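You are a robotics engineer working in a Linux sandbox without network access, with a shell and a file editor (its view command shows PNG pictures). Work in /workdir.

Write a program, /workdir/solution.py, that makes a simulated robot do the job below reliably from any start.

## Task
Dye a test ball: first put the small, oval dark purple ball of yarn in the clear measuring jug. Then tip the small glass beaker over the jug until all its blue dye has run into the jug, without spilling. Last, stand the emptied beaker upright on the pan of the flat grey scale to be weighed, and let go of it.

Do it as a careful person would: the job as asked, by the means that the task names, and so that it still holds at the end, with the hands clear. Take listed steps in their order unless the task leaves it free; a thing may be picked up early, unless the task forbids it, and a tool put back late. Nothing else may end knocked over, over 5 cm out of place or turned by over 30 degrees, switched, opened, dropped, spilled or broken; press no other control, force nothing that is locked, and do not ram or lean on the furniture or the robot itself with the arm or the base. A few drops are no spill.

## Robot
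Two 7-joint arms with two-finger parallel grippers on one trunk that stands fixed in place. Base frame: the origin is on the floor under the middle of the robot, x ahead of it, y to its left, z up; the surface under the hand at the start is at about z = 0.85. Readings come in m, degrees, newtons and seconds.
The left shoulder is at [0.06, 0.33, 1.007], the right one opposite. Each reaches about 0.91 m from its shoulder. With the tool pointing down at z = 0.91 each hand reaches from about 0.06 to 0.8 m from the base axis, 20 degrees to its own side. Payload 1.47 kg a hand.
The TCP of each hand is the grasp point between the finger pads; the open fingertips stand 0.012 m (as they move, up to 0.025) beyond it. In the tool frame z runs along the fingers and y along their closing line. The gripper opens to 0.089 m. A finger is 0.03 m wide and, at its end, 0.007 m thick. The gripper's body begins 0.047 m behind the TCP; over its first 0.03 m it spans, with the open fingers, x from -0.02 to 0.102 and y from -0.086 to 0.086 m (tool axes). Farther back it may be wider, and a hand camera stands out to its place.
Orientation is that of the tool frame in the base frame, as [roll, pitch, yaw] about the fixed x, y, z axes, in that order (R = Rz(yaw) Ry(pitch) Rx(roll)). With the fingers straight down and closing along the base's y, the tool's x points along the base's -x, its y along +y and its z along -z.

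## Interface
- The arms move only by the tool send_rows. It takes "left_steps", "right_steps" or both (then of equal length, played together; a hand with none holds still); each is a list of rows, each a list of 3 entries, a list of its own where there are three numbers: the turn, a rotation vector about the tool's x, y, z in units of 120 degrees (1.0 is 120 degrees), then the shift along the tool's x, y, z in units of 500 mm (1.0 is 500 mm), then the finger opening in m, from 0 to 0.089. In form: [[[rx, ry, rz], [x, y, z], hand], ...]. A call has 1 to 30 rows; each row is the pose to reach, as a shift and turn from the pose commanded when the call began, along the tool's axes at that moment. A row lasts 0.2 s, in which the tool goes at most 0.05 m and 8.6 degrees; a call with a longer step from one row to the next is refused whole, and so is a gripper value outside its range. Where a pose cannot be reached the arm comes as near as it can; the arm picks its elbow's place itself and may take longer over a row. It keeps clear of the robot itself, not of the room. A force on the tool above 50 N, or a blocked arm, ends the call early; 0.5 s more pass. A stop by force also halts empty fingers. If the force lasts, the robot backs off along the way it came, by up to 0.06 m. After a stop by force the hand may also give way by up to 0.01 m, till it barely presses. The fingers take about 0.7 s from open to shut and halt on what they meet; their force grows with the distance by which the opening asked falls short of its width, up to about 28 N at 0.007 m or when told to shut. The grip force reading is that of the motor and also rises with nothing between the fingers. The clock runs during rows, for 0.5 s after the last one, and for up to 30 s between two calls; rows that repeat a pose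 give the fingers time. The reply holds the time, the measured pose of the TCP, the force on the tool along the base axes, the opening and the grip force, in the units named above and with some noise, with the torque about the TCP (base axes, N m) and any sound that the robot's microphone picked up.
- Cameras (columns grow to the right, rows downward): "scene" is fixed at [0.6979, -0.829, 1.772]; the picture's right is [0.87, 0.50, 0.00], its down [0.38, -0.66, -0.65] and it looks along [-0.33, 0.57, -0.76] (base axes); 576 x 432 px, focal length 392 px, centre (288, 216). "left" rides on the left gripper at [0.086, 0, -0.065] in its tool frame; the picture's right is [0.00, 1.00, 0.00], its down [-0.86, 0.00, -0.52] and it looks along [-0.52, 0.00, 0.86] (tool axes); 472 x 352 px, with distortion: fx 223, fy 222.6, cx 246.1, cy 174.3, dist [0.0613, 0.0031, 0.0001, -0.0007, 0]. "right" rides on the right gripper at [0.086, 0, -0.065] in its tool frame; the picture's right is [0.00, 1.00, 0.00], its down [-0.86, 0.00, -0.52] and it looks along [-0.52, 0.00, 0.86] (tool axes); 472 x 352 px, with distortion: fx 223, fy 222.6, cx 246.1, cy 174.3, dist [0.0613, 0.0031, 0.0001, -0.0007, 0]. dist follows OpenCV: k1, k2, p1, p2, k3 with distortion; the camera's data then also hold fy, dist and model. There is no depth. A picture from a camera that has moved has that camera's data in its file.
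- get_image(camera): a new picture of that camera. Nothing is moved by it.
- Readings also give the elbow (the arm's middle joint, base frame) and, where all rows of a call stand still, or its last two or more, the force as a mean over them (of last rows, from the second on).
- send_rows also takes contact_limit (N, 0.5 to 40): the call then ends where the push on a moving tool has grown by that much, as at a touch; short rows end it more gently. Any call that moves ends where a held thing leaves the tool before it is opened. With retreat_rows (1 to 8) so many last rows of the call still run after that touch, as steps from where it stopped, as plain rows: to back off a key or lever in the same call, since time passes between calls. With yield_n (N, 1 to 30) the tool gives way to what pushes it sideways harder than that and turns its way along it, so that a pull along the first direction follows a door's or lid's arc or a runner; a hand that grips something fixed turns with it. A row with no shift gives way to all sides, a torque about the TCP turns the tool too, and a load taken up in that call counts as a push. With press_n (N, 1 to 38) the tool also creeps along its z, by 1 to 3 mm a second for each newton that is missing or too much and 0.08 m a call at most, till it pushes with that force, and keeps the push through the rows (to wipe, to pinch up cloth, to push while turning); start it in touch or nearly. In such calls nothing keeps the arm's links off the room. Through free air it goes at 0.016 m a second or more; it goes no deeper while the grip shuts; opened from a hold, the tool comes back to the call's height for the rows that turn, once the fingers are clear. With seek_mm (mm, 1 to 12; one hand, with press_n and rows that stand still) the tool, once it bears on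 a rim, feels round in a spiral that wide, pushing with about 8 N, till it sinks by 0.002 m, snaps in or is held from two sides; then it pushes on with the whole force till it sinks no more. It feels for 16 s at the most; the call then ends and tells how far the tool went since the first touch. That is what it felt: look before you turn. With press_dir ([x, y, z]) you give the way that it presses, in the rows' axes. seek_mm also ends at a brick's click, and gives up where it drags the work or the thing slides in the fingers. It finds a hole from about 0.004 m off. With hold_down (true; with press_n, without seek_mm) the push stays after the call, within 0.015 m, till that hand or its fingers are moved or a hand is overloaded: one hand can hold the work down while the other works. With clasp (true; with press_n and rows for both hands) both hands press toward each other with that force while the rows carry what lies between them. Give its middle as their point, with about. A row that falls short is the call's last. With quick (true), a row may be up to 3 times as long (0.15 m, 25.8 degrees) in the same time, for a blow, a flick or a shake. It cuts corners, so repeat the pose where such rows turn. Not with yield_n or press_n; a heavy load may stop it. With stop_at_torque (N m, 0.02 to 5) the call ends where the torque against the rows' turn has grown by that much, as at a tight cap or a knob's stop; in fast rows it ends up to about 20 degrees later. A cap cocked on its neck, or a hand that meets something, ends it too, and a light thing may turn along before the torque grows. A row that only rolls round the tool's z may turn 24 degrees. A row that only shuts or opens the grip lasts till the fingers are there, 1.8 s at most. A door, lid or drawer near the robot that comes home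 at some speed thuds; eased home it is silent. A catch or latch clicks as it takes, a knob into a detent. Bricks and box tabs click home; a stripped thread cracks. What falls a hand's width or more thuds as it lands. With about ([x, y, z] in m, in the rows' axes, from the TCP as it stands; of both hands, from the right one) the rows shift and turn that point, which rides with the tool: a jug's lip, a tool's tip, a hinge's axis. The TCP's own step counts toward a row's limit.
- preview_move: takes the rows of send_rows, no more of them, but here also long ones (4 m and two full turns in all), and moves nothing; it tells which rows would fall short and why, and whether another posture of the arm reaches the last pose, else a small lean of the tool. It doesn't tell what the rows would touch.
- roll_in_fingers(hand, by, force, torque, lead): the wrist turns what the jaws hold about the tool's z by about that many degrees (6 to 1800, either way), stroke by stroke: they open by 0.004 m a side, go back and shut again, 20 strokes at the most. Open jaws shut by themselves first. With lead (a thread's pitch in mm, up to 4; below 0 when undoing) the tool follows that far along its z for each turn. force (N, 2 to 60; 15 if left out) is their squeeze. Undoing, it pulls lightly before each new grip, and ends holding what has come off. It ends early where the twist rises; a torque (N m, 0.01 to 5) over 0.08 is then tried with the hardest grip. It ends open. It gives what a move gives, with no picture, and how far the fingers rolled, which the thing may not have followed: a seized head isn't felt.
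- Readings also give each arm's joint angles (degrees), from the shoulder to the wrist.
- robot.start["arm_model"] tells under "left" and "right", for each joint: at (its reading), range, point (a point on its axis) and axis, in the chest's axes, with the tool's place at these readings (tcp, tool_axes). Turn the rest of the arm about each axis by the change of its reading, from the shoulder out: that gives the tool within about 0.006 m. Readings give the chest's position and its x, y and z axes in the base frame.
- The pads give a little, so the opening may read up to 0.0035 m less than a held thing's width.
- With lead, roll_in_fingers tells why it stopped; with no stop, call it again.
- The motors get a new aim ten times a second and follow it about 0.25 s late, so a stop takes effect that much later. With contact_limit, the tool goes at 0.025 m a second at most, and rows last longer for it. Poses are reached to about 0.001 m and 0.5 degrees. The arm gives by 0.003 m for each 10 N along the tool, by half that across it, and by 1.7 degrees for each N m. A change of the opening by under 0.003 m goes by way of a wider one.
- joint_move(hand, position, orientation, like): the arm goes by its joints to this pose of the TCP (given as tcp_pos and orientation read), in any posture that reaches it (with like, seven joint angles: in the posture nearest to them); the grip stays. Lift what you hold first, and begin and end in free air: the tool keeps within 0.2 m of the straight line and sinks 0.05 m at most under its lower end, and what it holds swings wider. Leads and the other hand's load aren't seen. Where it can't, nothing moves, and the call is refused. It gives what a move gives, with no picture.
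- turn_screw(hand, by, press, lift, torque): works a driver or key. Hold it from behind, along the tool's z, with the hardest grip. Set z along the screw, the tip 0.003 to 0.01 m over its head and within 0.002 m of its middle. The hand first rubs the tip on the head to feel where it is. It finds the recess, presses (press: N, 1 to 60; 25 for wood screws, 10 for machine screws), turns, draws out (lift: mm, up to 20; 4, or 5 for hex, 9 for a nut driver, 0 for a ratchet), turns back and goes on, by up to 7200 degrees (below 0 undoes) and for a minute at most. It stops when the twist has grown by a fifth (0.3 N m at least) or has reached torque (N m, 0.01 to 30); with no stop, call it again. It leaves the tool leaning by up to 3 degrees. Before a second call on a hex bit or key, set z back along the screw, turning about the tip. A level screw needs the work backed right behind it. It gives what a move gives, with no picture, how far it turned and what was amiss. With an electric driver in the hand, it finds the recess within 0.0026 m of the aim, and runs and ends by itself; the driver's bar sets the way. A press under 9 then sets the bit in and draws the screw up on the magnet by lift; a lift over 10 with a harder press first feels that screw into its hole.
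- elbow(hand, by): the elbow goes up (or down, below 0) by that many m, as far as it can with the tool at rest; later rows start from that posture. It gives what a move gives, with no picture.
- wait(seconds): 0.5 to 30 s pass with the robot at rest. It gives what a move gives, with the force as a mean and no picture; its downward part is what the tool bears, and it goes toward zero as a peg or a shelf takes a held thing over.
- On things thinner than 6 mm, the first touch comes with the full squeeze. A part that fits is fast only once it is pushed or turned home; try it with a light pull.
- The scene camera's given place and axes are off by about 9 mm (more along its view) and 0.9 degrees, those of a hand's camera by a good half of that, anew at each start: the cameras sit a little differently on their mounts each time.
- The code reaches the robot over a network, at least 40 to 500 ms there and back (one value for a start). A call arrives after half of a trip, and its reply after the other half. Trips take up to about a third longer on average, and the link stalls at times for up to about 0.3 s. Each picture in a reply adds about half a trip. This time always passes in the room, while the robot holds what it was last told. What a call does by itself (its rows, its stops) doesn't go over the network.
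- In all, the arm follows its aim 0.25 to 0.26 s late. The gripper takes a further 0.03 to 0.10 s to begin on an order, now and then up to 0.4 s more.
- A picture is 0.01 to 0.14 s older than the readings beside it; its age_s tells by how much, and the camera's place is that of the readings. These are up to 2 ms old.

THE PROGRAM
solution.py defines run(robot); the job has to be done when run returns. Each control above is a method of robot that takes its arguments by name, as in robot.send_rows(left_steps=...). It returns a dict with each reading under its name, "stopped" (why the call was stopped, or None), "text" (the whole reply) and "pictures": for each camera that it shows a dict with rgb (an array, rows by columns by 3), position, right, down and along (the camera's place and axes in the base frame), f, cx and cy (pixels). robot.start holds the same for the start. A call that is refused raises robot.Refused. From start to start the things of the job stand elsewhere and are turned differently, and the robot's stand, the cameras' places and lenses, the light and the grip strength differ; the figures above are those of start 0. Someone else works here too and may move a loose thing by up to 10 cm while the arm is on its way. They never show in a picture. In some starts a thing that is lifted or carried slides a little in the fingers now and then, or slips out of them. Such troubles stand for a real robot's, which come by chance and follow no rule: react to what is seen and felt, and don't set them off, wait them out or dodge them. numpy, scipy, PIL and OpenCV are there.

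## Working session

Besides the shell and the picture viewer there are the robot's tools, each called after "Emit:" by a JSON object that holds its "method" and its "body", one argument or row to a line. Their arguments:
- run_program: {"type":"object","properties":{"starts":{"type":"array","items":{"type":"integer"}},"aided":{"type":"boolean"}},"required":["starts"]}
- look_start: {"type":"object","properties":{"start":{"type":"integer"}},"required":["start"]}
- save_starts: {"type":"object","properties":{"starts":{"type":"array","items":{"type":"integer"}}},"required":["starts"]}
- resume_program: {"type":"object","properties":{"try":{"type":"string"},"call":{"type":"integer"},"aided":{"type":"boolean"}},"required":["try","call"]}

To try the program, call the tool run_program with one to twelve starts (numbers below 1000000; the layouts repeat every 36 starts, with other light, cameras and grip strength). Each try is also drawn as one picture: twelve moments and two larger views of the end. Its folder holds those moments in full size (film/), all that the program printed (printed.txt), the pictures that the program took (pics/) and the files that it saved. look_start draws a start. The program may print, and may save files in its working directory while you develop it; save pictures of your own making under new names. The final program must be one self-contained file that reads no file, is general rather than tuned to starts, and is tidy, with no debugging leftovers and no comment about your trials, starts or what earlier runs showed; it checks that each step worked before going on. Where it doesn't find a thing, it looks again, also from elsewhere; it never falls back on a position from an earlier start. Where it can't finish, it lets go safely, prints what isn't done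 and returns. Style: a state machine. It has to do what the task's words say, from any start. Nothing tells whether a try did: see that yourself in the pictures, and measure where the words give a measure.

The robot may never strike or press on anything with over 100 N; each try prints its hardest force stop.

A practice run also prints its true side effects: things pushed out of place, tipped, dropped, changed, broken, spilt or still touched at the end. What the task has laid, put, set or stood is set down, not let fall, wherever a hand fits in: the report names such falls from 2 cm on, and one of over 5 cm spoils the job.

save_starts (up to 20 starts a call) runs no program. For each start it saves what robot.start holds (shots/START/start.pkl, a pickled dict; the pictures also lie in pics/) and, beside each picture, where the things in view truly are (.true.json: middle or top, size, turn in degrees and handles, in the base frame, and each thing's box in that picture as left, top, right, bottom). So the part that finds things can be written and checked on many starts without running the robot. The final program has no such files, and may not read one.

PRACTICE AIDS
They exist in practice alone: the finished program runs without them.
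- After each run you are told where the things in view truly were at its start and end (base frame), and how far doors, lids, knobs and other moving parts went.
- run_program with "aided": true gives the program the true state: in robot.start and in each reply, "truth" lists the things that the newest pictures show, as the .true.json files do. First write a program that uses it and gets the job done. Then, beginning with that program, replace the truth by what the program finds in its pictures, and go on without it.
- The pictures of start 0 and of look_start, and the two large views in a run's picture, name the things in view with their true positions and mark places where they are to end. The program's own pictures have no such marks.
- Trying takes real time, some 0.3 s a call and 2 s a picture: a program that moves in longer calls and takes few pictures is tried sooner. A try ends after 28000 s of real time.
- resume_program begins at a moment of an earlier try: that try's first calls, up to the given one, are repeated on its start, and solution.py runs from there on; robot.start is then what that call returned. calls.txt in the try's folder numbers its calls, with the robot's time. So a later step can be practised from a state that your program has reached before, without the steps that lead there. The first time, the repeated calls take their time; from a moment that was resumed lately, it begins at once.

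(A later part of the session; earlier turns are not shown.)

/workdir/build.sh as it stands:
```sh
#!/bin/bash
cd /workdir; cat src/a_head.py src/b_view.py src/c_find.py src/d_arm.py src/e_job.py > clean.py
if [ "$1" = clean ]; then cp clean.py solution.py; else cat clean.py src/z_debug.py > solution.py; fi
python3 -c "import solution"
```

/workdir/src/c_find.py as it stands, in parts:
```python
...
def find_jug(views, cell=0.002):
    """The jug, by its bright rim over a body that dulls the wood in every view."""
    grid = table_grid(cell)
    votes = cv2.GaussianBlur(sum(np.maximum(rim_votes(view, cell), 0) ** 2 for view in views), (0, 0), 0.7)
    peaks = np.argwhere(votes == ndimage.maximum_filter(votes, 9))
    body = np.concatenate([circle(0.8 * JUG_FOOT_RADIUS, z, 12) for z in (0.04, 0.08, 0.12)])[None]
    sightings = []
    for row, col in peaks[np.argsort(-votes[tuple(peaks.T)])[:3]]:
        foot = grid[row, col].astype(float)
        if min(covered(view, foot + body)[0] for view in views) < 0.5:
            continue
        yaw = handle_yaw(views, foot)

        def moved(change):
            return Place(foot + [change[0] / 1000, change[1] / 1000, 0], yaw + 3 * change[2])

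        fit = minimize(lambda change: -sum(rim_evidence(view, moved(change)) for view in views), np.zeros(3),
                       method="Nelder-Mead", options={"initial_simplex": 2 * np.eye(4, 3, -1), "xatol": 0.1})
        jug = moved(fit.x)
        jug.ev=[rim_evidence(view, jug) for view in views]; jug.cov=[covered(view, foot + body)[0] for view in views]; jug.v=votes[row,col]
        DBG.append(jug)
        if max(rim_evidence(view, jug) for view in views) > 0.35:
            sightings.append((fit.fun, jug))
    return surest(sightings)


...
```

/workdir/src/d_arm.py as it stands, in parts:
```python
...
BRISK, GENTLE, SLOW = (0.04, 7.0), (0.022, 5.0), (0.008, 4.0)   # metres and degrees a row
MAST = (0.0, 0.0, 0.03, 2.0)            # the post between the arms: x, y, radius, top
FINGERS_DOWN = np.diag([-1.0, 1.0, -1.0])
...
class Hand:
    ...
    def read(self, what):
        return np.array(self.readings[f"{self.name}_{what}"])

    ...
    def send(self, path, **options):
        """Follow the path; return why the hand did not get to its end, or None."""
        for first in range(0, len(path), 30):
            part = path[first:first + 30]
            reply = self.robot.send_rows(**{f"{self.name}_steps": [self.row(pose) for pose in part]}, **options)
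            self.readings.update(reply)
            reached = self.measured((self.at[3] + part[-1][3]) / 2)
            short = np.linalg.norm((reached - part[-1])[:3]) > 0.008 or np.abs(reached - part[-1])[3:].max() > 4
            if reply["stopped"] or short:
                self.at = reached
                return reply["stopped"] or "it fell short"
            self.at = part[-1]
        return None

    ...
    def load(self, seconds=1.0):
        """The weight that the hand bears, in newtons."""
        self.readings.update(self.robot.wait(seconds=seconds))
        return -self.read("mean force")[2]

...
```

```bash
cd /workdir; cat src/e_job.py src/z_debug.py
```

```text
# ---------------------------------------------------------------- the job

class State(Enum):
    """Each state is run by the method of Job that it names, which returns the next state."""
    SURVEY = "survey"
    REACH_BALL = "reach_ball"
    GRASP_BALL = "grasp_ball"
    CARRY_BALL = "carry_ball"
    LOWER_BALL = "lower_ball"
    CHECK_BALL = "check_ball"
    REACH_BEAKER = "reach_beaker"
    GRASP_BEAKER = "grasp_beaker"
    CARRY_DYE = "carry_dye"
    PUT_BACK = "put_back"
    POUR = "pour"
    CARRY_BEAKER = "carry_beaker"
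    SET_DOWN = "set_down"
    CHECK_BEAKER = "check_beaker"
    RECOVER = "recover"
    GIVE_UP = "give_up"
    END = "end"


MOST_VISITS = 8
FINDERS = {"ball": find_ball, "jug": find_jug, "beaker": find_beaker, "scale": find_scale}
BALL_WIDTHS, BEAKER_WIDTHS = (0.01, 0.055), (0.06, 0.08)    # what the fingers read on each
BALL_OPENING, BALL_GRIP = 0.07, TABLE + 0.035
BALL_RELEASE = JUG_TOP - 0.022                              # as deep as the knuckles let the fingers into the jug
TOUCH = 3.0                                                 # newtons
SAME_PLACE = 0.008
LOOKOUTS = {
    "left": [station((0.33, 0.16, 1.26), 180, 123), station((0.45, 0.40, 1.24), 200, 115),
             station((0.48, 0.12, 1.20), 150, 100)],
    "right": [station((0.36, -0.22, 1.26), 180, 126), station((0.55, -0.40, 1.22), 170, 120),
              station((0.46, -0.16, 1.20), 210, 100)],
}


class Job:
    def __init__(self, robot):
        self.robot = robot
        readings = dict(robot.start)
        self.left, self.right = self.hands = [Hand(robot, name, readings) for name in HANDS]
        self.cameras = {name: Camera() for name in CAMERAS}
        self.things = {}
        self.clutter = None
        self.hold = Hold()
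        self.ball_in_jug = self.poured = self.on_scale = False

    def run(self):
        state, visits = State.SURVEY, dict.fromkeys(State, 0)
        while state is not State.END:
            visits[state] += 1
            if visits[state] > MOST_VISITS:
                print(f"{state.value}: tried {MOST_VISITS} times")
                state = State.GIVE_UP
            try:
                state = getattr(self, state.value)()
            except (Trouble, self.robot.Refused) as trouble:
                print(f"{state.value}: {trouble}")
                state = State.END if state is State.GIVE_UP else State.RECOVER
        steps = {"the ball in the jug": self.ball_in_jug, "the dye poured into the jug": self.poured,
                 "the beaker standing on the scale": self.on_scale}
        undone = [step for step, done in steps.items() if not done]
        print("Not done: " + ", ".join(undone) if undone else "Done: " + ", ".join(steps))

    # -- looking

    def look(self, *names):
        return [View(self.cameras[name], self.robot.get_image(camera=name)["pictures"][name]) for name in names]

    def search(self, name, *cameras):
        """Find a thing anew: from where the cameras are, and failing that from each lookout of a free hand."""
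        place = FINDERS[name](self.look(*cameras or CAMERAS))
        lookouts = [(hand, LOOKOUTS[hand.name][i]) for i in range(3) for hand in self.hands if hand.opening != SHUT]
        for hand, lookout in lookouts:
            if place is None and self.strain(hand, hand.route(lookout)) < np.inf:
                hand.follow(hand.route(lookout))
                place = FINDERS[name](self.look(hand.name, "scene"))
        if place is None:
            raise Trouble(f"the {name} is nowhere to be seen")
        self.things[name] = place
        return place

    def still_there(self, name, *cameras):
        """Look at a thing again and note its place; tell whether that is where it was."""
        before, now = self.things[name], FINDERS[name](self.look(*cameras))
        if now is not None:
            self.things[name] = now
        return now is not None and apart(now.foot, before.foot) < SAME_PLACE

    def hold_unchanged(self):
        """Measure how the full beaker sits in the fingers; tell whether it sits as before."""
        before, now = self.hold, find_hold(*self.look("right"), self.right.measured())
        if now is None:
            raise Trouble("no dye shows between the fingers")
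        self.hold = now
        return np.abs(now.put(BEAKER_SHAPE, self.right.at) - before.put(BEAKER_SHAPE, self.right.at)).max() < 0.004

    # -- planning

    def posts(self):
        """The mast and the jug with its spout and handle, as upright cylinders."""
        if "jug" not in self.things:
            return [MAST]
        parts = ((0, JUG_RADIUS + 0.002), (0.02 - JUG_SPOUT_REACH, 0.02), (0.07, 0.014), (JUG_HANDLE_REACH - 0.012, 0.015))
        return [MAST] + [(*self.things["jug"].put([out, 0, 0])[:2], radius, JUG_TOP) for out, radius in parts]

    def strain(self, hand, path):
        """How awkward a path is: 0 with ample room for the joints and round the arm, infinite if it can't be taken."""
        if not path:
            return 0.0
        postures = hand.postures(path)
        if postures is None:
            return np.inf
        links, palm = (np.concatenate(part) for part in zip(*map(hand.spheres, postures[::-2])))
        whole = np.concatenate([links, palm])
        other = self.left if hand is self.right else self.right
        beside = np.concatenate(other.spheres(other.read("joint angles")))
        gaps = [gap_to_posts(whole, self.posts()),
                gap_to_posts(palm, [(*arm.shoulder[:2], 0.07, arm.shoulder[2] + 0.06) for arm in self.hands]),
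                (np.linalg.norm(whole[:, None, :3] - beside[:, :3], axis=-1) - whole[:, 3:] - beside[:, 3]).min(),
                (links[:, 2] - links[:, 3]).min() - TABLE]
        if self.clutter is not None:
            cells = (whole[:, :3] - at_height(AREA_LOW, TABLE)).T / 0.01
            gaps.append((ndimage.map_coordinates(self.clutter, cells, order=1, cval=1.0) - whole[:, 3]).min())
        if "beaker" in self.things and self.right.opening != SHUT:
            beaker = (*self.things["beaker"].foot[:2], BEAKER_RADIUS + 0.005, TABLE + BEAKER_HEIGHT)
            gaps.append(gap_to_posts(whole if hand is self.left else links, [beaker]))
        if min(gaps) < 0.004:
            return np.inf
        swing = np.abs(np.diff(postures, axis=0, prepend=postures[:1])).max()
        shortfalls = (1 - min(gaps) / 0.04, 1 - hand.play(postures) / 15, swing / 15 - 1)
        return 4 * sum(max(shortfall, 0) ** 2 for shortfall in shortfalls)

    def choose(self, hand, options, path_of, purpose):
        """Of (dislike, option) pairs, the option whose path is best all told and which the robot can follow."""
        rated = []
        for dislike, option in sorted(options, key=lambda pair: pair[0]):
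            if sum(cost <= dislike for cost, _ in rated) >= 2:
                break
            rated.append((dislike + self.strain(hand, path_of(*option)), option))
        for cost, option in sorted(rated, key=lambda pair: pair[0]):
            if cost < np.inf and hand.reaches(path_of(*option) or [hand.at]):
                return option
        raise Trouble(f"no clear way {purpose}")

    def watch_jug(self, hand):
        """Take a free hand out of the other's way, to where its camera sees the jug."""
        jug, side = self.things["jug"].foot, np.sign(hand.shoulder[1])

        def path_of(angle, distance):
            point = at_height(jug + distance * heading(side * angle), JUG_TOP + 0.2)
            return hand.route(station(point, 180 + side * angle, 70))

        options = [(abs(angle - 75) / 100 + abs(distance - 0.4) * 5, (angle, distance))
                   for angle in (60, 75, 90, 105) for distance in (0.28, 0.34, 0.4)]
        hand.follow(path_of(*self.choose(hand, options, path_of, "to watch the jug")))

    # -- states

    def survey(self):
        views = [View(self.cameras[name], self.robot.start["pictures"][name]) for name in CAMERAS]
        for hand in sorted(self.hands, key=lambda hand: -abs(hand.at[1])):
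            hand.follow(hand.route(LOOKOUTS[hand.name][0]))
        fresh = self.look(*CAMERAS)
        calibrate(views[:2] + fresh, list(self.cameras.values()))
        for name, finder in FINDERS.items():
            self.things[name] = finder(fresh) or self.search(name)
        self.clutter = clutter_distances(views + fresh, self.things)
        return State.REACH_BALL

    def reach_ball(self):
        hand = self.left
        self.watch_jug(self.right)
        ball = self.search("ball", "left", "scene")
        if apart(ball.foot, self.search("jug").foot) < JUG_RADIUS:
            return State.CHECK_BALL
        hand.opening = BALL_OPENING

        def path_of(azimuth, pitch, z=BALL_GRIP):
            return hand.route(station(at_height(ball.foot, z), azimuth, pitch))

        options = [(abs(azimuth + skew - hand.facing(ball.foot, 180)) / 300 + abs(skew) / 25 + abs(pitch - 90) / 40,
                    (azimuth + skew, pitch))
                   for azimuth in ball.yaw % 180 + np.array([-180, 0, 180, 360])
                   for skew in (-15, 0, 15) for pitch in (70, 90, 110)]
        hand.follow(path_of(*self.choose(hand, options, path_of, "to the ball"), JUG_TOP + 0.04))
        return State.GRASP_BALL if self.still_there("ball", "left") else State.REACH_BALL

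    def grasp_ball(self):
        hand = self.left
        if not self.still_there("jug", *CAMERAS):
            return State.REACH_BALL
        for z in (BALL_GRIP + 0.055, BALL_GRIP):
            hand.move(station(at_height(self.things["ball"].foot, z), *hand.at[3:]), contact_limit=TOUCH)
            if not self.still_there("ball", "left"):
                hand.move(raised_to(hand.at, TRAVEL))
                return State.REACH_BALL
        hand.grip(SHUT)
        hand.move(raised_to(hand.at, TRAVEL), pace=GENTLE)
        if not hand.holds(*BALL_WIDTHS):
            raise Trouble("the ball is not in the fingers")
        return State.CARRY_BALL

    def over_jug(self, pace):
        """Bring the left hand over the jug, turned so that it can also reach into it."""
        hand, jug = self.left, self.things["jug"].foot

        def path_of(turn, pitch, z=BALL_RELEASE + 0.06):
            return hand.route(station(at_height(jug, z), hand.facing(jug, turn), pitch), pace)

        options = [(abs(turn - 180) / 200 + abs(pitch - 90) / 40, (turn, pitch))
                   for turn in (120, 150, 180, 210, 240) for pitch in (90, 105, 120)]
        hand.follow(path_of(*self.choose(hand, options, path_of, "to the jug"), TRAVEL))

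    def carry_ball(self):
        self.search("jug")
        self.over_jug(GENTLE)
        return State.LOWER_BALL if self.still_there("jug", *CAMERAS) else State.CARRY_BALL

    def lower_ball(self):
        hand = self.left
        hand.move(station(at_height(self.things["jug"].foot, JUG_TOP + 0.055), *hand.at[3:]), pace=GENTLE)
        if not self.still_there("jug", *CAMERAS):
            return State.CARRY_BALL
        hand.move(station(at_height(self.things["jug"].foot, BALL_RELEASE), *hand.at[3:]), contact_limit=TOUCH)
        hand.grip(2 * BALL_RADIUS + 0.01)
        hand.move(raised_to(hand.at, TRAVEL), pace=GENTLE)
        return State.CHECK_BALL

    def check_ball(self):
        self.left.grip(OPEN)
        self.over_jug(BRISK)
        view, = self.look("left")
        floor = self.things["jug"].put([circle(radius, 0.025) for radius in (0.01, 0.02, 0.03, 0.04)])
        self.ball_in_jug = view.sample(purple(view, 0.15), floor)[0].mean() > 0.1
        return State.REACH_BEAKER if self.ball_in_jug else State.REACH_BALL

    def short_of_beaker(self, azimuth, distance):
        """The station from which the open right hand comes onto the beaker by advancing this far."""
        pose = Hold().upright_at(self.things["beaker"].foot, azimuth)
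        return shifted_by(pose, -distance * tool_axes(pose)[:, 2])

    def reach_beaker(self):
        hand = self.right
        self.watch_jug(self.left)
        beaker = self.search("beaker").foot
        self.search("jug")
        hand.opening = OPEN

        def path_of(azimuth, pitch, distance=0.0):
            start = self.short_of_beaker(azimuth, 0.095)
            way = hand.route(start, via=[station(at_height(start, TRAVEL), azimuth, pitch)])
            return way + sweep(start, [self.short_of_beaker(azimuth, distance)], GENTLE)

        options = [(abs(turn - 85) / 250 + (pitch == 90) / 20, (hand.facing(beaker, turn), pitch))
                   for turn in range(40, 330, 15) for pitch in (GRIP_PITCH, 90)]
        hand.follow(path_of(*self.choose(hand, options, path_of, "to the beaker"), 0.095))
        return State.GRASP_BEAKER if self.still_there("beaker", "right") else State.REACH_BEAKER

    def grasp_beaker(self):
        hand = self.right
        start = hand.at
        if not self.still_there("jug", "left", "scene"):
            return State.REACH_BEAKER
        for distance in (0.05, 0.0):
            hand.move(self.short_of_beaker(start[3], distance), contact_limit=TOUCH)
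            if not self.still_there("beaker", "right"):
                hand.move(start, pace=GENTLE)
                return State.REACH_BEAKER
        hand.grip(SHUT)
        if not hand.holds(*BEAKER_WIDTHS):
            raise Trouble("the fingers did not close on the beaker")
        self.hold = Hold()
        hand.move(raised_to(hand.at, TRAVEL), pace=SLOW)
        return State.CARRY_BEAKER if self.poured else State.CARRY_DYE

    def carrying(self, goal, detour):
        """A path for the upright beaker; with a detour it turns near the shoulder, where the wrist has room."""
        hand = self.right
        near = at_height(hand.shoulder + 0.33 * heading(bearing(goal[:3] + hand.at[:3] - 2 * hand.shoulder)), TRAVEL)
        return hand.route(goal, GENTLE, [station(near, *hand.at[3:]), station(near, *goal[3:])] if detour else [])

    def carry_dye(self):
        hand = self.right
        jug = self.search("jug", "left", "scene")
        self.hold_unchanged()
        if not self.hold.secure:
            return State.PUT_BACK

        def path_of(azimuth, side, detour):
            pouring = self.hold.pouring(jug, azimuth, side)
            return self.carrying(pouring[0], detour) + pouring

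        options = [(abs(hand.facing(jug.foot, turn) - hand.at[3]) / 300 + abs(side) / 100 + detour / 2,
                    (hand.facing(jug.foot, turn), side, detour))
                   for turn in range(40, 330, 20) for side in (-55, -30, 0, 30, 55) for detour in (False, True)]
        azimuth, self.side, detour = self.choose(hand, options, path_of, "to pour")
        hand.follow(self.carrying(raised_to(self.hold.pouring(jug, azimuth, self.side)[0], TRAVEL), detour))
        return State.POUR if self.still_there("jug", "left", "scene") and self.hold_unchanged() else State.CARRY_DYE

    def pour(self):
        hand, jug = self.right, self.things["jug"]
        pouring = self.hold.pouring(jug, hand.at[3], self.side)
        hand.move(pouring[0], pace=SLOW)
        hand.follow(pouring[1:])
        hand.load(3.0)
        hand.follow(pouring[::-1] + sweep(pouring[0], [raised_to(pouring[0], TRAVEL)], GENTLE))
        view, = self.look("right")
        floor = self.hold.put([circle(radius, DYE_FLOOR + 0.001) for radius in (0.01, 0.02, 0.027)], hand.at)
        if view.sample(dye_blue(view), floor)[0].mean() > 0.5:
            return State.POUR
        self.poured = True
        return State.CARRY_BEAKER

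    def pan(self):
        return self.things["scale"].put([PAN_OFFSET, 0, SCALE_TOP - TABLE])

    def bring_over(self, spot):
        """Carry the beaker over a spot, with the hand turned so that it can set it down there and draw back."""
        hand = self.right

        def path_of(azimuth, detour):
            goal = self.hold.upright_at(spot, azimuth)
            return self.carrying(goal, detour) + sweep(goal, [shifted_by(goal, -0.08 * tool_axes(goal)[:, 2])], BRISK)

        options = [(abs(hand.facing(spot, turn) - hand.at[3]) / 500 + detour / 2, (hand.facing(spot, turn), detour))
                   for turn in range(40, 330, 20) for detour in (False, True)]
        azimuth, detour = self.choose(hand, options, path_of, "to set the beaker down")
        hand.follow(self.carrying(raised_to(self.hold.upright_at(spot, azimuth), TRAVEL), detour))

    def stand_beaker(self, spot):
        """Lower the beaker until the spot under it takes its weight, let go and draw back."""
        hand = self.right
        goal = self.hold.upright_at(spot, hand.at[3])
        hand.move(shifted_by(goal, 0.04 * UP), pace=GENTLE)
        for _ in range(4):
            hand.send(sweep(hand.at, [shifted_by(goal, -0.012 * UP)], (0.003, 1.0)), contact_limit=TOUCH)
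            if hand.load() < 0.45:
                break
        else:
            raise Trouble("nothing takes the beaker's weight")
        hand.grip(OPEN)
        back = shifted_by(hand.at, -0.08 * tool_axes(hand.at)[:, 2])
        hand.move(back, raised_to(back, TRAVEL), pace=GENTLE)

    def put_back(self):
        spot = self.things["beaker"].foot
        self.bring_over(spot)
        self.stand_beaker(spot)
        return State.REACH_BEAKER

    def carry_beaker(self):
        self.search("scale", "scene")
        self.bring_over(self.pan())
        self.still_there("scale", "scene")
        return State.SET_DOWN

    def set_down(self):
        self.stand_beaker(self.pan())
        return State.CHECK_BEAKER

    def check_beaker(self):
        hand = self.right

        def path_of(turn, pitch):
            return hand.route(station(at_height(self.pan(), TRAVEL), hand.facing(self.pan(), turn), pitch))

        options = [(abs(turn - 180) / 200 + abs(pitch - 105) / 40, (turn, pitch))
                   for turn in (120, 180, 240) for pitch in (105, 120)]
        hand.follow(path_of(*self.choose(hand, options, path_of, "to look at the scale")))
        self.look(*CAMERAS)
        self.on_scale = True
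        return State.END

    def recover(self):
        """Bring the hands up, and go on from the step that the things in them call for."""
        for hand, widths in zip(self.hands, (BALL_WIDTHS, BEAKER_WIDTHS)):
            hand.move(raised_to(hand.at, max(hand.at[2], TRAVEL)), pace=GENTLE)
            if not hand.holds(*widths):
                hand.grip(OPEN)
        if self.clutter is None:
            return State.SURVEY
        if not self.ball_in_jug:
            return State.CARRY_BALL if self.left.holds(*BALL_WIDTHS) else State.REACH_BALL
        if not self.right.holds(*BEAKER_WIDTHS):
            return State.REACH_BEAKER
        return State.CARRY_BEAKER if self.poured else State.CARRY_DYE

    def give_up(self):
        if self.right.holds(*BEAKER_WIDTHS):
            self.put_back()
        return State.END


def run(robot):
    Job(robot).run()


# ======== debug harness
import pickle as _pk, time as _tm, traceback as _tb
_LOG=[]; _TXT=[]; _S={'state':'start','truth':{},'job':None,'t':0}
def _say(*a): _TXT.append('%6.1f %-13s '%(_S['t'],_S['state'])+' '.join(str(x) for x in a))
class _Proxy:
    def __init__(s,r):
        s.r=r; s.start=r.start; s.Refused=r.Refused; s.last=r.start; s.up(r.start)
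        for c in CAMERAS: s.pic(c,r.start)
    def up(s,r):
        _S['t']=r.get('t',_S['t'])
        for t in r.get('truth',[]): _S['truth'][t['name']]=t
    def pic(s,c,r):
        d=dict(r['pictures'][c]); d.update(cam=c,tag=_S['state'],t=_S['t'],state={k:v for k,v in s.last.items() if k not in('pictures','text','truth')},truth=dict(_S['truth']),fresh=[t['name'] for t in r.get('truth',[])])
        d['png']=cv2.imencode('.png',d.pop('rgb'))[1]
        _LOG.append(d)
    def get_image(s,camera):
        r=s.r.get_image(camera=camera); s.up(r); s.pic(camera,r); return r
    def send_rows(s,**k):
        r=s.r.send_rows(**k); s.up(r); s.last=r
        for h in HANDS:
            if h+'_steps' in k: _say(h,len(k[h+'_steps']),r[h+'_tcp_pos'],np.round(r[h+'_joint angles']).astype(int).tolist(),'F',r[h+'_force'],'w',r[h+'_grip_width'],r[h+'_finger_force'])
        for l in r['text'].split('\n'):
            if not l.startswith(('left_','right_','chest','t:')) and 'joints allow' not in l: _say('!!',l[:140])
        return r
    def wait(s,**k):
        r=s.r.wait(**k); s.up(r); s.last=r; _say('wait',r['left_mean force'],r['right_mean force']); return r
    def preview_move(s,**k):
        r=s.r.preview_move(**k)
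        if 'every row' not in r['text']: _say('!! preview',r['text'])
        return r
def _wrap(name,f):
    def g(*a,**k):
        t=_tm.process_time(); p=f(*a,**k)
        _say('find',name,'pic',len(_LOG)-1,None if p is None else (np.round(p.foot,4).tolist(),round(float(p.yaw)),np.round(getattr(p,'ev',[]),2).tolist()) if isinstance(p,Place) else np.round([p.ahead,p.below,p.tilt],4).tolist(),'%.1fs'%(_tm.process_time()-t)); return p
    return g
for _n in FINDERS: FINDERS[_n]=_wrap(_n,FINDERS[_n])
find_hold=_wrap('hold',find_hold)
def _ws(n,f):
    def g(s):
        _S['state']=n; _S.setdefault('seq',[]).append(n); return f(s)
    return g
for _st in State:
    if _st is not State.END: setattr(Job,_st.value,_ws(_st.value,getattr(Job,_st.value)))
_ch=Job.choose
def _choose(s,hand,options,path_of,purpose):
    t=_tm.process_time(); o=_ch(s,hand,options,path_of,purpose)
    _say('choose',purpose,np.round(np.array(o,float),2).tolist(),'strain %.2f'%s.strain(hand,path_of(*o)),'%.1fs'%(_tm.process_time()-t)); return o
Job.choose=_choose
def run(robot):
    job=Job(_Proxy(robot))
    try: job.run()
    except Exception: _say(_tb.format_exc()); print(_tb.format_exc()[-600:])
    _pk.dump(dict(pics=_LOG,mounts={n:(c.mount,c.wood) for n,c in job.cameras.items()},seq=_S.get('seq')),open('log.pkl','wb'))
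    open('log.txt','w').write('\n'.join(_TXT)+'\n')
```

```bash
cd /workdir; sed -i 's/^MAST = (0.0, 0.0, 0.03, 2.0) /MAST = (-0.09, 0.0, 0.03, 2.0)/' src/d_arm.py; sed -i 's/max(rim_evidence(view, jug) for view in views) > 0.35/max(rim_evidence(view, jug) for view in views) > 0.2/' src/c_find.py; ./build.sh; ls runs; cat ev.py t4.py mont.py
```

```text
003_start0
004_start8
006_start116
006_start152
006_start188
006_start224
006_start260
006_start296
006_start44
006_start80
exec(''.join(open(f'src/{n}.py').read() for n in('a_head','b_view','c_find')))
import pickle,time,json,glob
from mont import mont
np.set_printoptions(precision=2,suppress=True,linewidth=200)
def truth(T):
    o={}
    t=T['damson yarn ball']; o['ball']=Place(np.array(t['centre'])-BALL_RADIUS*UP,t['yaw']+90)
    t=T['measuring jug']; o['jug']=Place(at_height(np.array(t['centre'])-0.015*heading(t['yaw']),TABLE),t['yaw'])
    t=T['dye beaker']; o['beaker']=Place(np.array(t['centre'])+0.002*heading(t['yaw'])-0.047*UP,t['yaw'])
    t=T['yarn scale pan']; o['scale']=Place(at_height(np.array(t['top'])-0.018*heading(t['yaw']+90),TABLE),t['yaw']+90)
    return o
F=dict(ball=find_ball,beaker=find_beaker,scale=find_scale,jug=find_jug)
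def err(k,p,t):
    if p is None: return None
    per={'ball':180,'beaker':1e-9}.get(k,360)
    return np.r_[(p.foot-t.foot)[:2]*1000,(p.yaw-t.yaw+per/2)%per-per/2]
exec(open('ev.py').read())
res={}
for s in (44,80,116,152,188,224,260,296):
    L=pickle.load(open(f'runs/006_start{s}/log.pkl','rb'))
    C={c:Camera() for c in CAMERAS}
    V=[View(C[d['cam']],d) for d in L]
    calibrate([v for v,d in zip(V,L) if d['tag'] in('start','survey')],list(C.values()))
    T=truth(L[0]['truth'])
    for i,(v,d) in enumerate(zip(V,L)):
        for k in F:
            DBG.clear()
            p=F[k]([v]); e=err(k,p,T[k])
            if e is not None and k=='jug': e=np.r_[e,p.ev,p.cov,p.v]
            res.setdefault((k,i,d['cam'],d['tag']),[]).append(e)
for key in sorted(res):
    a=np.array([e for e in res[key] if e is not None])
    if len(a): print(key,len(a),a.mean(0),a.std(0))
import pickle, sys, cv2, numpy as np
def mont(ims,cols):
    h=max(i.shape[0] for i in ims); w=max(i.shape[1] for i in ims)
    rows=(len(ims)+cols-1)//cols
    M=np.zeros((rows*h,cols*w,3),np.uint8)
    for k,i in enumerate(ims):
        M[k//cols*h:k//cols*h+i.shape[0],k%cols*w:k%cols*w+i.shape[1]]=i
    return M
if __name__=='__main__':
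  for c in ['scene','left','right']:
    for b in range(3):
        ims=[]
        for s in range(b*12,b*12+12):
            im=pickle.load(open(f'shots/{s}/start.pkl','rb'))['pictures'][c]['rgb'][:,:,::-1].copy()
            cv2.putText(im,str(s),(5,25),0,0.8,(0,255,255),2)
            ims.append(im)
        cv2.imwrite(f'v/m_{c}{b}.jpg',mont(ims,4 if c!='scene' else 3),[1,92])
```

Emit:
{"method": "run_program", "body": {
  "starts": [0,8,4],
  "aided": true
}}

```text
start 0: the program ran to its end; ended at 16 s after 24 calls; force stops 0; side effects: none; picture: runs/007_start0/film.png
truly, at the start (base frame, m): damson yarn ball middle [0.384, 0.23, 0.869], turned -90.0 degrees; measuring jug middle [0.265, -0.119, 0.922], turned 160.0 degrees; dye beaker middle [0.367, -0.368, 0.897], turned -24.0 degrees; yarn scale pan top [0.608, -0.449, 0.868], turned -86.0 degrees
truly, at the end (base frame, m): damson yarn ball middle [0.384, 0.23, 0.869], turned -90.0 degrees; measuring jug middle [0.265, -0.119, 0.922], turned 160.0 degrees; dye beaker middle [0.367, -0.368, 0.897], turned -24.0 degrees; yarn scale pan top [0.608, -0.449, 0.868], turned -86.0 degrees
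survey: row 29 steps farther than a row can; nothing moved
survey: row 29 steps farther than a row can; nothing moved
survey: row 29 steps farther than a row can; nothing moved
survey: row 29 steps farther than a row can; nothing moved
survey: row 29 steps farther than a row can; nothing moved
survey: row 29 steps farther than a row can; nothing moved
survey: row 29 steps farther than a row can; nothing moved
survey: row 29 steps farther than a row can; nothing moved
survey: tried 8 times
Not done: the ball in the jug, the dye poured into the jug, the beaker standing on the scale

start 8: the program ran to its end; ended at 16 s after 24 calls; force stops 0; side effects: none; picture: runs/007_start8/film.png
truly, at the start (base frame, m): damson yarn ball middle [0.434, 0.23, 0.869], turned -90.0 degrees; measuring jug middle [0.341, 0.015, 0.922], turned 19.0 degrees; dye beaker middle [0.353, -0.263, 0.897], turned 34.0 degrees; yarn scale pan top [0.658, -0.449, 0.868], turned -86.0 degrees
truly, at the end (base frame, m): damson yarn ball middle [0.434, 0.23, 0.869], turned -90.0 degrees; measuring jug middle [0.341, 0.015, 0.922], turned 19.0 degrees; dye beaker middle [0.353, -0.263, 0.897], turned 34.0 degrees; yarn scale pan top [0.658, -0.449, 0.868], turned -86.0 degrees
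survey: row 29 steps farther than a row can; nothing moved
survey: row 29 steps farther than a row can; nothing moved
survey: row 29 steps farther than a row can; nothing moved
survey: row 29 steps farther than a row can; nothing moved
survey: row 29 steps farther than a row can; nothing moved
survey: row 29 steps farther than a row can; nothing moved
survey: row 29 steps farther than a row can; nothing moved
survey: row 29 steps farther than a row can; nothing moved
survey: tried 8 times
Not done: the ball in the jug, the dye poured into the jug, the beaker standing on the scale

start 4: the program ran to its end; ended at 23 s after 24 calls; force stops 0; side effects: none; picture: runs/007_start4/film.png
truly, at the start (base frame, m): damson yarn ball middle [0.433, 0.23, 0.869], turned -90.0 degrees; measuring jug middle [0.298, 0.054, 0.922], turned 2.0 degrees; dye beaker middle [0.526, -0.21, 0.897], turned -129.0 degrees; yarn scale pan top [0.658, -0.449, 0.868], turned -86.0 degrees
truly, at the end (base frame, m): damson yarn ball middle [0.433, 0.23, 0.869], turned -90.0 degrees; measuring jug middle [0.298, 0.054, 0.922], turned 2.0 degrees; dye beaker middle [0.526, -0.21, 0.897], turned -129.0 degrees; yarn scale pan top [0.658, -0.449, 0.868], turned -86.0 degrees
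survey: row 29 steps farther than a row can; nothing moved
survey: row 29 steps farther than a row can; nothing moved
survey: row 29 steps farther than a row can; nothing moved
survey: row 29 steps farther than a row can; nothing moved
survey: row 29 steps farther than a row can; nothing moved
survey: row 29 steps farther than a row can; nothing moved
survey: row 29 steps farther than a row can; nothing moved
survey: row 29 steps farther than a row can; nothing moved
survey: tried 8 times
Not done: the ball in the jug, the dye poured into the jug, the beaker standing on the scale
```

```bash
cd /workdir; python3 - <<'E'
s=open('src/d_arm.py').read()
s=s.replace('''        for first in range(0, len(path), 30):
            part = path[first:first + 30]
''','''        while path:
            turned = np.cumsum(np.linalg.norm(np.diff([self.at, *path[:30]], axis=0)[:, 3:], axis=1))
            part, path = path[:np.sum(turned < 170)], path[np.sum(turned < 170):]
''')
open('src/d_arm.py','w').write(s)
E
./build.sh
```

```text
(no output)
```

Emit:
{"method": "run_program", "body": {
  "starts": [0,8,4],
  "aided": true
}}

```text
start 0: the program ran to its end; ended at 32 s after 23 calls; force stops 0; side effects: none; picture: runs/008_start0/film.png
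truly, at the start (base frame, m): damson yarn ball middle [0.384, 0.23, 0.869], turned -90.0 degrees; measuring jug middle [0.265, -0.119, 0.922], turned 160.0 degrees; dye beaker middle [0.367, -0.368, 0.897], turned -24.0 degrees; yarn scale pan top [0.608, -0.449, 0.868], turned -86.0 degrees
truly, at the end (base frame, m): damson yarn ball middle [0.384, 0.23, 0.869], turned -90.0 degrees; measuring jug middle [0.265, -0.119, 0.922], turned 160.0 degrees; dye beaker middle [0.367, -0.368, 0.897], turned -24.0 degrees; yarn scale pan top [0.608, -0.449, 0.868], turned -86.0 degrees
reach_ball: no clear way to watch the jug
reach_ball: no clear way to watch the jug
reach_ball: no clear way to watch the jug
reach_ball: no clear way to watch the jug
reach_ball: no clear way to watch the jug
reach_ball: no clear way to watch the jug
reach_ball: no clear way to watch the jug
reach_ball: no clear way to watch the jug
reach_ball: tried 8 times
Not done: the ball in the jug, the dye poured into the jug, the beaker standing on the scale

start 8: the program ran to its end; ended at 39 s after 37 calls; force stops 0; side effects: none; picture: runs/008_start8/film.png
truly, at the start (base frame, m): damson yarn ball middle [0.434, 0.23, 0.869], turned -90.0 degrees; measuring jug middle [0.341, 0.015, 0.922], turned 19.0 degrees; dye beaker middle [0.353, -0.263, 0.897], turned 34.0 degrees; yarn scale pan top [0.658, -0.449, 0.868], turned -86.0 degrees
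truly, at the end (base frame, m): damson yarn ball middle [0.434, 0.23, 0.869], turned -90.0 degrees; measuring jug middle [0.341, 0.015, 0.922], turned 19.0 degrees; dye beaker middle [0.353, -0.263, 0.897], turned 34.0 degrees; yarn scale pan top [0.658, -0.449, 0.868], turned -86.0 degrees; rust yarn cop middle [0.535, 0.475, 0.876], turned 83.0 degrees; maroon yarn cop middle [0.699, 0.277, 0.873], turned -6.0 degrees; yarn scale tare button middle [0.558, -0.511, 0.869], slid to -0.0 (shut 0.0, open 0.002); navy yarn ball middle [0.606, -0.024, 0.873], turned -173.0 degrees; yarn scale middle [0.64, -0.45, 0.859], turned -86.0 degrees; shaggy cream yarn cop middle [0.736, 0.052, 0.901], turned 66.0 degrees; lint roller middle [0.602, -0.599, 0.876], turned 0.0 degrees; cornflower blue yarn cop middle [0.781, 0.127, 0.882], turned -87.0 degrees; silver marl yarn cop middle [0.737, -0.018, 0.919], turned 83.0 degrees; tan marl yarn cop middle [0.829, 0.232, 0.916], turned -106.0 degrees
truly, parts that move: yarn scale tare button slides from 0 (shut) to 2 (open) mm: -0 at the start, -0 to -0 on the way, -0 at the end
reach_ball: no clear way to watch the jug
reach_ball: no clear way to watch the jug
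reach_ball: no clear way to watch the jug
reach_ball: no clear way to watch the jug
reach_ball: no clear way to watch the jug
reach_ball: no clear way to watch the jug
reach_ball: no clear way to watch the jug
reach_ball: tried 8 times
Not done: the ball in the jug, the dye poured into the jug, the beaker standing on the scale

start 4: the program ran to its end; ended at 39 s after 23 calls; force stops 0; side effects: none; picture: runs/008_start4/film.png
truly, at the start (base frame, m): damson yarn ball middle [0.433, 0.23, 0.869], turned -90.0 degrees; measuring jug middle [0.298, 0.054, 0.922], turned 2.0 degrees; dye beaker middle [0.526, -0.21, 0.897], turned -129.0 degrees; yarn scale pan top [0.658, -0.449, 0.868], turned -86.0 degrees
truly, at the end (base frame, m): damson yarn ball middle [0.433, 0.23, 0.869], turned -90.0 degrees; measuring jug middle [0.298, 0.054, 0.922], turned 2.0 degrees; dye beaker middle [0.526, -0.21, 0.897], turned -129.0 degrees; yarn scale pan top [0.658, -0.449, 0.868], turned -86.0 degrees
reach_ball: no clear way to watch the jug
reach_ball: no clear way to watch the jug
reach_ball: no clear way to watch the jug
reach_ball: no clear way to watch the jug
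reach_ball: no clear way to watch the jug
reach_ball: no clear way to watch the jug
reach_ball: no clear way to watch the jug
reach_ball: no clear way to watch the jug
reach_ball: tried 8 times
Not done: the ball in the jug, the dye poured into the jug, the beaker standing on the scale
```

```bash
cd /workdir; cat runs/008_start8/log.txt | cut -c1-220 | head -40; cat runs/008_start0/log.txt | cut -c1-220 | head -12; python3 -c "
import json;print(json.load(open('shots/0/pics/000_scene.true.json')))"; ls shots/0/pics; python3 -c "
import pickle
d=pickle.load(open('shots/0/start.pkl','rb'))
print({k:v for k,v in d.items() if k not in('pictures','text')})"
```

```text
   5.8 survey        right 26 [0.3551, -0.2228, 1.2621] [19, -48, 2, 119, -2, 76, 7] F [-0.3, -0.3, 0.4] w 0.0888 0.1
   6.9 survey        right 3 [0.36, -0.2204, 1.2598] [12, -49, 9, 121, -5, 74, 20] F [-0.2, 0.4, 0.0] w 0.0888 0.2
  12.7 survey        left 26 [0.3286, 0.1519, 1.2641] [19, -44, 11, 114, 0, 80, 16] F [0.0, -0.5, -0.4] w 0.0889 0.0
  13.8 survey        left 3 [0.3299, 0.1601, 1.2594] [13, -46, 17, 115, -3, 80, 28] F [0.2, -0.1, 0.2] w 0.0889 0.0
  13.8 survey        find ball pic 5 ([0.4324, 0.2312, 0.85], -179, []) 0.0s
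  13.8 survey        find jug pic 5 ([0.3275, 0.0106, 0.85], 22, [0.41999998688697815, 0.5299999713897705, -0.46000000834465027]) 0.4s
  13.8 survey        find beaker pic 5 ([0.3544, -0.2634, 0.85], 57, []) 0.0s
  13.8 survey        find scale pic 5 ([0.6417, -0.4493, 0.85], 4, []) 0.0s
  13.8 reach_ball    choose to watch the jug [75.0, 0.4] strain 0.00 0.0s
  19.4 reach_ball    right 16 [0.4305, -0.3756, 1.1952] [-14, -8, -5, 88, 17, 110, 61] F [-0.1, 0.1, 0.6] w 0.0888 0.0
  19.4 reach_ball    find ball pic 7 ([0.4322, 0.2312, 0.85], -180, []) 0.0s
  19.4 reach_ball    find jug pic 10 None 0.5s
  19.4 reach_ball    find jug pic 12 ([0.7313, -0.3019, 0.85], 58, [0.0, 0.23000000417232513]) 0.3s
  19.4 reach_ball    choose to the ball [180.0, 90.0] strain 0.00 0.0s
  23.4 reach_ball    left 11 [0.432, 0.2314, 1.0348] [11, -18, 4, 124, 1, 74, 14] F [0.2, 0.0, 0.5] w 0.0699 0.0
  23.4 reach_ball    find ball pic 13 ([0.4333, 0.2313, 0.85], -180, []) 0.0s
  23.4 grasp_ball    find jug pic 16 None 0.7s
  25.9 recover       left 6 [0.4319, 0.2316, 1.1056] [10, -18, 4, 112, 1, 85, 14] F [0.0, 0.3, 0.0] w 0.0699 0.0
  27.1 recover       left 2 [0.4312, 0.231, 1.1055] [10, -18, 4, 112, 1, 85, 14] F [-0.1, -0.1, -0.1] w 0.0885 0.1
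  28.0 recover       right 2 [0.4305, -0.3754, 1.1953] [-14, -8, -5, 88, 17, 110, 61] F [-0.7, -1.0, -0.4] w 0.0888 0.1
  29.0 recover       left 2 [0.4312, 0.231, 1.1055] [10, -18, 4, 112, 1, 85, 14] F [-0.1, 0.0, 0.3] w 0.0885 0.1
  29.9 recover       right 2 [0.4305, -0.3754, 1.1953] [-14, -8, -5, 88, 17, 110, 61] F [-0.1, -0.3, 0.1] w 0.0888 0.0
  30.9 recover       left 2 [0.4312, 0.231, 1.1055] [10, -18, 4, 112, 1, 85, 14] F [0.3, -0.2, 0.7] w 0.0885 0.0
  31.8 recover       right 2 [0.4305, -0.3754, 1.1953] [-14, -8, -5, 88, 17, 110, 61] F [-1.0, -0.2, -0.8] w 0.0888 0.1
  32.8 recover       left 2 [0.4312, 0.231, 1.1055] [10, -18, 4, 112, 1, 85, 14] F [0.0, -0.1, 0.4] w 0.0885 0.1
  33.7 recover       right 2 [0.4305, -0.3754, 1.1953] [-14, -8, -5, 88, 17, 110, 61] F [0.6, -0.6, 0.3] w 0.0888 0.0
  34.7 recover       left 2 [0.4312, 0.231, 1.1055] [10, -18, 4, 112, 1, 85, 14] F [-0.4, 0.5, 0.0] w 0.0885 0.1
  35.6 recover       right 2 [0.4305, -0.3754, 1.1953] [-14, -8, -5, 88, 17, 110, 61] F [0.2, -1.0, -0.2] w 0.0888 0.1
  36.6 recover       left 2 [0.4312, 0.231, 1.1055] [10, -18, 4, 112, 1, 85, 14] F [0.2, -0.1, 0.1] w 0.0885 0.1
  37.6 recover       right 2 [0.4305, -0.3754, 1.1953] [-14, -8, -5, 88, 17, 110, 61] F [0.1, 0.7, -0.7] w 0.0888 0.1
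  38.5 recover       left 2 [0.4312, 0.231, 1.1055] [10, -18, 4, 112, 1, 85, 14] F [0.4, -0.8, 0.8] w 0.0885 0.2
  39.5 recover       right 2 [0.4305, -0.3754, 1.1953] [-14, -8, -5, 88, 17, 110, 61] F [0.7, 0.7, 0.0] w 0.0888 0.0
   5.8 survey        right 26 [0.3509, -0.2202, 1.2639] [0, -50, 10, 119, 10, 77, -3] F [-0.2, 0.2, -0.3] w 0.0889 0.0
   7.0 survey        right 3 [0.3602, -0.2204, 1.2597] [-6, -52, 16, 120, 8, 74, 9] F [0.2, 0.7, 0.1] w 0.0889 0.0
  12.9 survey        left 26 [0.3291, 0.1469, 1.2603] [0, -48, 19, 114, 13, 81, 5] F [-0.6, 0.1, -0.7] w 0.0887 0.1
  14.1 survey        left 3 [0.33, 0.1599, 1.2599] [-6, -51, 23, 115, 10, 81, 16] F [1.1, -0.2, -0.5] w 0.0887 0.0
  14.1 survey        find ball pic 5 ([0.3844, 0.2295, 0.85], -179, []) 0.1s
  14.1 survey        find jug pic 5 ([0.625, -0.4988, 0.85], 110, [0.0, -0.23999999463558197, 0.23999999463558197]) 0.5s
  14.1 survey        find beaker pic 5 ([0.3705, -0.3663, 0.85], 124, []) 0.0s
  14.1 survey        find scale pic 5 ([0.5903, -0.4475, 0.85], 4, []) 0.0s
  17.2 recover       left 2 [0.3301, 0.1599, 1.26] [-6, -51, 23, 115, 10, 81, 16] F [0.8, -0.5, -0.2] w 0.0887 0.1
  18.2 recover       right 2 [0.3605, -0.2201, 1.2595] [-6, -52, 16, 120, 8, 74, 9] F [-0.2, -0.4, 0.0] w 0.0889 0.1
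  19.2 recover       left 2 [0.3301, 0.1599, 1.26] [-6, -51, 23, 115, 10, 81, 16] F [0.7, -0.1, 0.0] w 0.0887 0.1
  20.2 recover       right 2 [0.3605, -0.2201, 1.2595] [-6, -52, 16, 120, 8, 74, 9] F [0.4, 0.4, 0.5] w 0.0889 0.1
{'time_s': 0.0, 'things': [{'name': 'damson yarn ball', 'centre': [0.384, 0.23, 0.869], 'size': [0.04, 0.04, 0.067], 'yaw': -90.0, 'tilt': 90, 'foot_top_z': [0.845, 0.894], 'box': [342, 149, 363, 163]}, {'name': 'measuring jug', 'centre': [0.265, -0.119, 0.922], 'size': [0.173, 0.12, 0.145], 'yaw': 160.0, 'tilt': 0, 'foot_top_z': [0.85, 0.995], 'handles': [[0.189, -0.092, 0.93]], 'box': [253, 166, 298, 225]}, {'name': 'dye beaker', 'centre': [0.367, -0.368, 0.897], 'size': [0.075, 0.071, 0.095], 'yaw': -24.0, 'tilt': 0, 'foot_top_z': [0.85, 0.945], 'box': [246, 253, 274, 295]}, {'name': 'yarn scale pan', 'top': [0.608, -0.449, 0.868], 'size': [0.146, 0.14], 'yaw': -86.0}]}
000_left.json
000_left.png
000_left.true.json
000_right.json
000_right.png
000_right.true.json
000_scene.json
000_scene.png
000_scene.true.json
{'stopped': None, 't': 0.0, 'left_tcp_pos': [0.32, -0.0109, 1.2712], 'left_orientation': [-180.0, 0.0, 180.0], 'left_force': [-1.0, 0.4, -0.2], 'left_wrist_torque': [-0.03, 0.03, 0.01], 'left_grip_width': 0.0887, 'left_finger_force': 0.0, 'left_joint angles': [37.1, 6.4, 18.2, 56.8, -2.3, 117.2, -125.8], 'left_elbow': [0.1176, 0.2653, 1.2939], 'right_tcp_pos': [0.2356, -0.2169, 1.3194], 'right_orientation': [180.0, 0.0, 180.0], 'right_force': [0.5, -0.2, 0.1], 'right_wrist_torque': [-0.01, -0.02, -0.03], 'right_grip_width': 0.0889, 'right_finger_force': 0.0, 'right_joint angles': [57.8, -28.1, -10.9, 78.2, -6.6, 129.3, -136.0], 'right_elbow': [0.019, -0.4107, 1.2934], 'chest position': [-0.0002, -0.0001, 1.0071], 'chest axes': [[1.0, -0.0002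, 0.0], [0.0002, 1.0, 0.0], [0.0, 0.0, 1.0]], 'arm_model': {'left': {'at': [37.11, 6.38, 18.23, 56.75, -2.27, 117.17, -125.8], 'range': [[-175.0, 175.0], [-116.0, 118.0], [-175.0, 175.0], [-3.0, 181.0], [-175.0, 175.0], [-95.0, 178.0], [-175.0, 175.0]], 'point': [[0.06, 0.33, 0.0], [0.06, 0.33, 0.0], [0.086, 0.3104, 0.2912], [0.1156, 0.2674, 0.2856], [0.2755, 0.0506, 0.5109], [0.2755, 0.0506, 0.5109], [0.32, -0.011, 0.4139]], 'axis': [[0.0, 0.0, -1.0], [0.6034, 0.7975, 0.0], [-0.0886, 0.067, -0.9938], [0.821, 0.5699, -0.0348], [-0.5203, 0.7217, -0.4566], [0.8111, 0.585, 0.0004], [-0.0003, -0.0003, 1.0]], 'slides': [False, False, False, False, False, False, False], 'tcp': [0.3201, -0.0109, 0.2641], 'tool_axes': [[-1.0, 0.0, -0.0003], [0.0, 1.0, 0.0003], [0.0003, 0.0003, -1.0]]}, 'right': {'at': [57.83, -28.11, -10.89, 78.23, -6.61, 129.25, -135.98], 'range': [[-175.0, 175.0], [-116.0, 118.0], [-175.0, 175.0], [-3.0, 181.0], [-175.0, 175.0], [-95.0, 178.0], [-175.0, 175.0]], 'point': [[0.06, -0.33, 0.0], [0.06, -0.33, 0.0], [-0.0135, -0.4468, 0.2585], [0.0191, -0.4136, 0.2827], [0.181, -0.2697, 0.5591], [0.181, -0.2697, 0.5591], [0.2357, -0.2169, 0.4621]], 'axis': [[0.0, 0.0, 1.0], [-0.8465, 0.5324, 0.0], [-0.2508, -0.3988, 0.8821], [-0.7425, 0.6639, 0.089], [0.5569, 0.5379, 0.6328], [-0.6947, 0.7193, -0.0002], [0.0002, 0.0, -1.0]], 'slides': [False, False, False, False, False, False, False], 'tcp': [0.2357, -0.2169, 0.3123], 'tool_axes': [[-1.0, 0.0003, -0.0002], [0.0003, 1.0, 0.0], [0.0002, 0.0, -1.0]]}}}
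```

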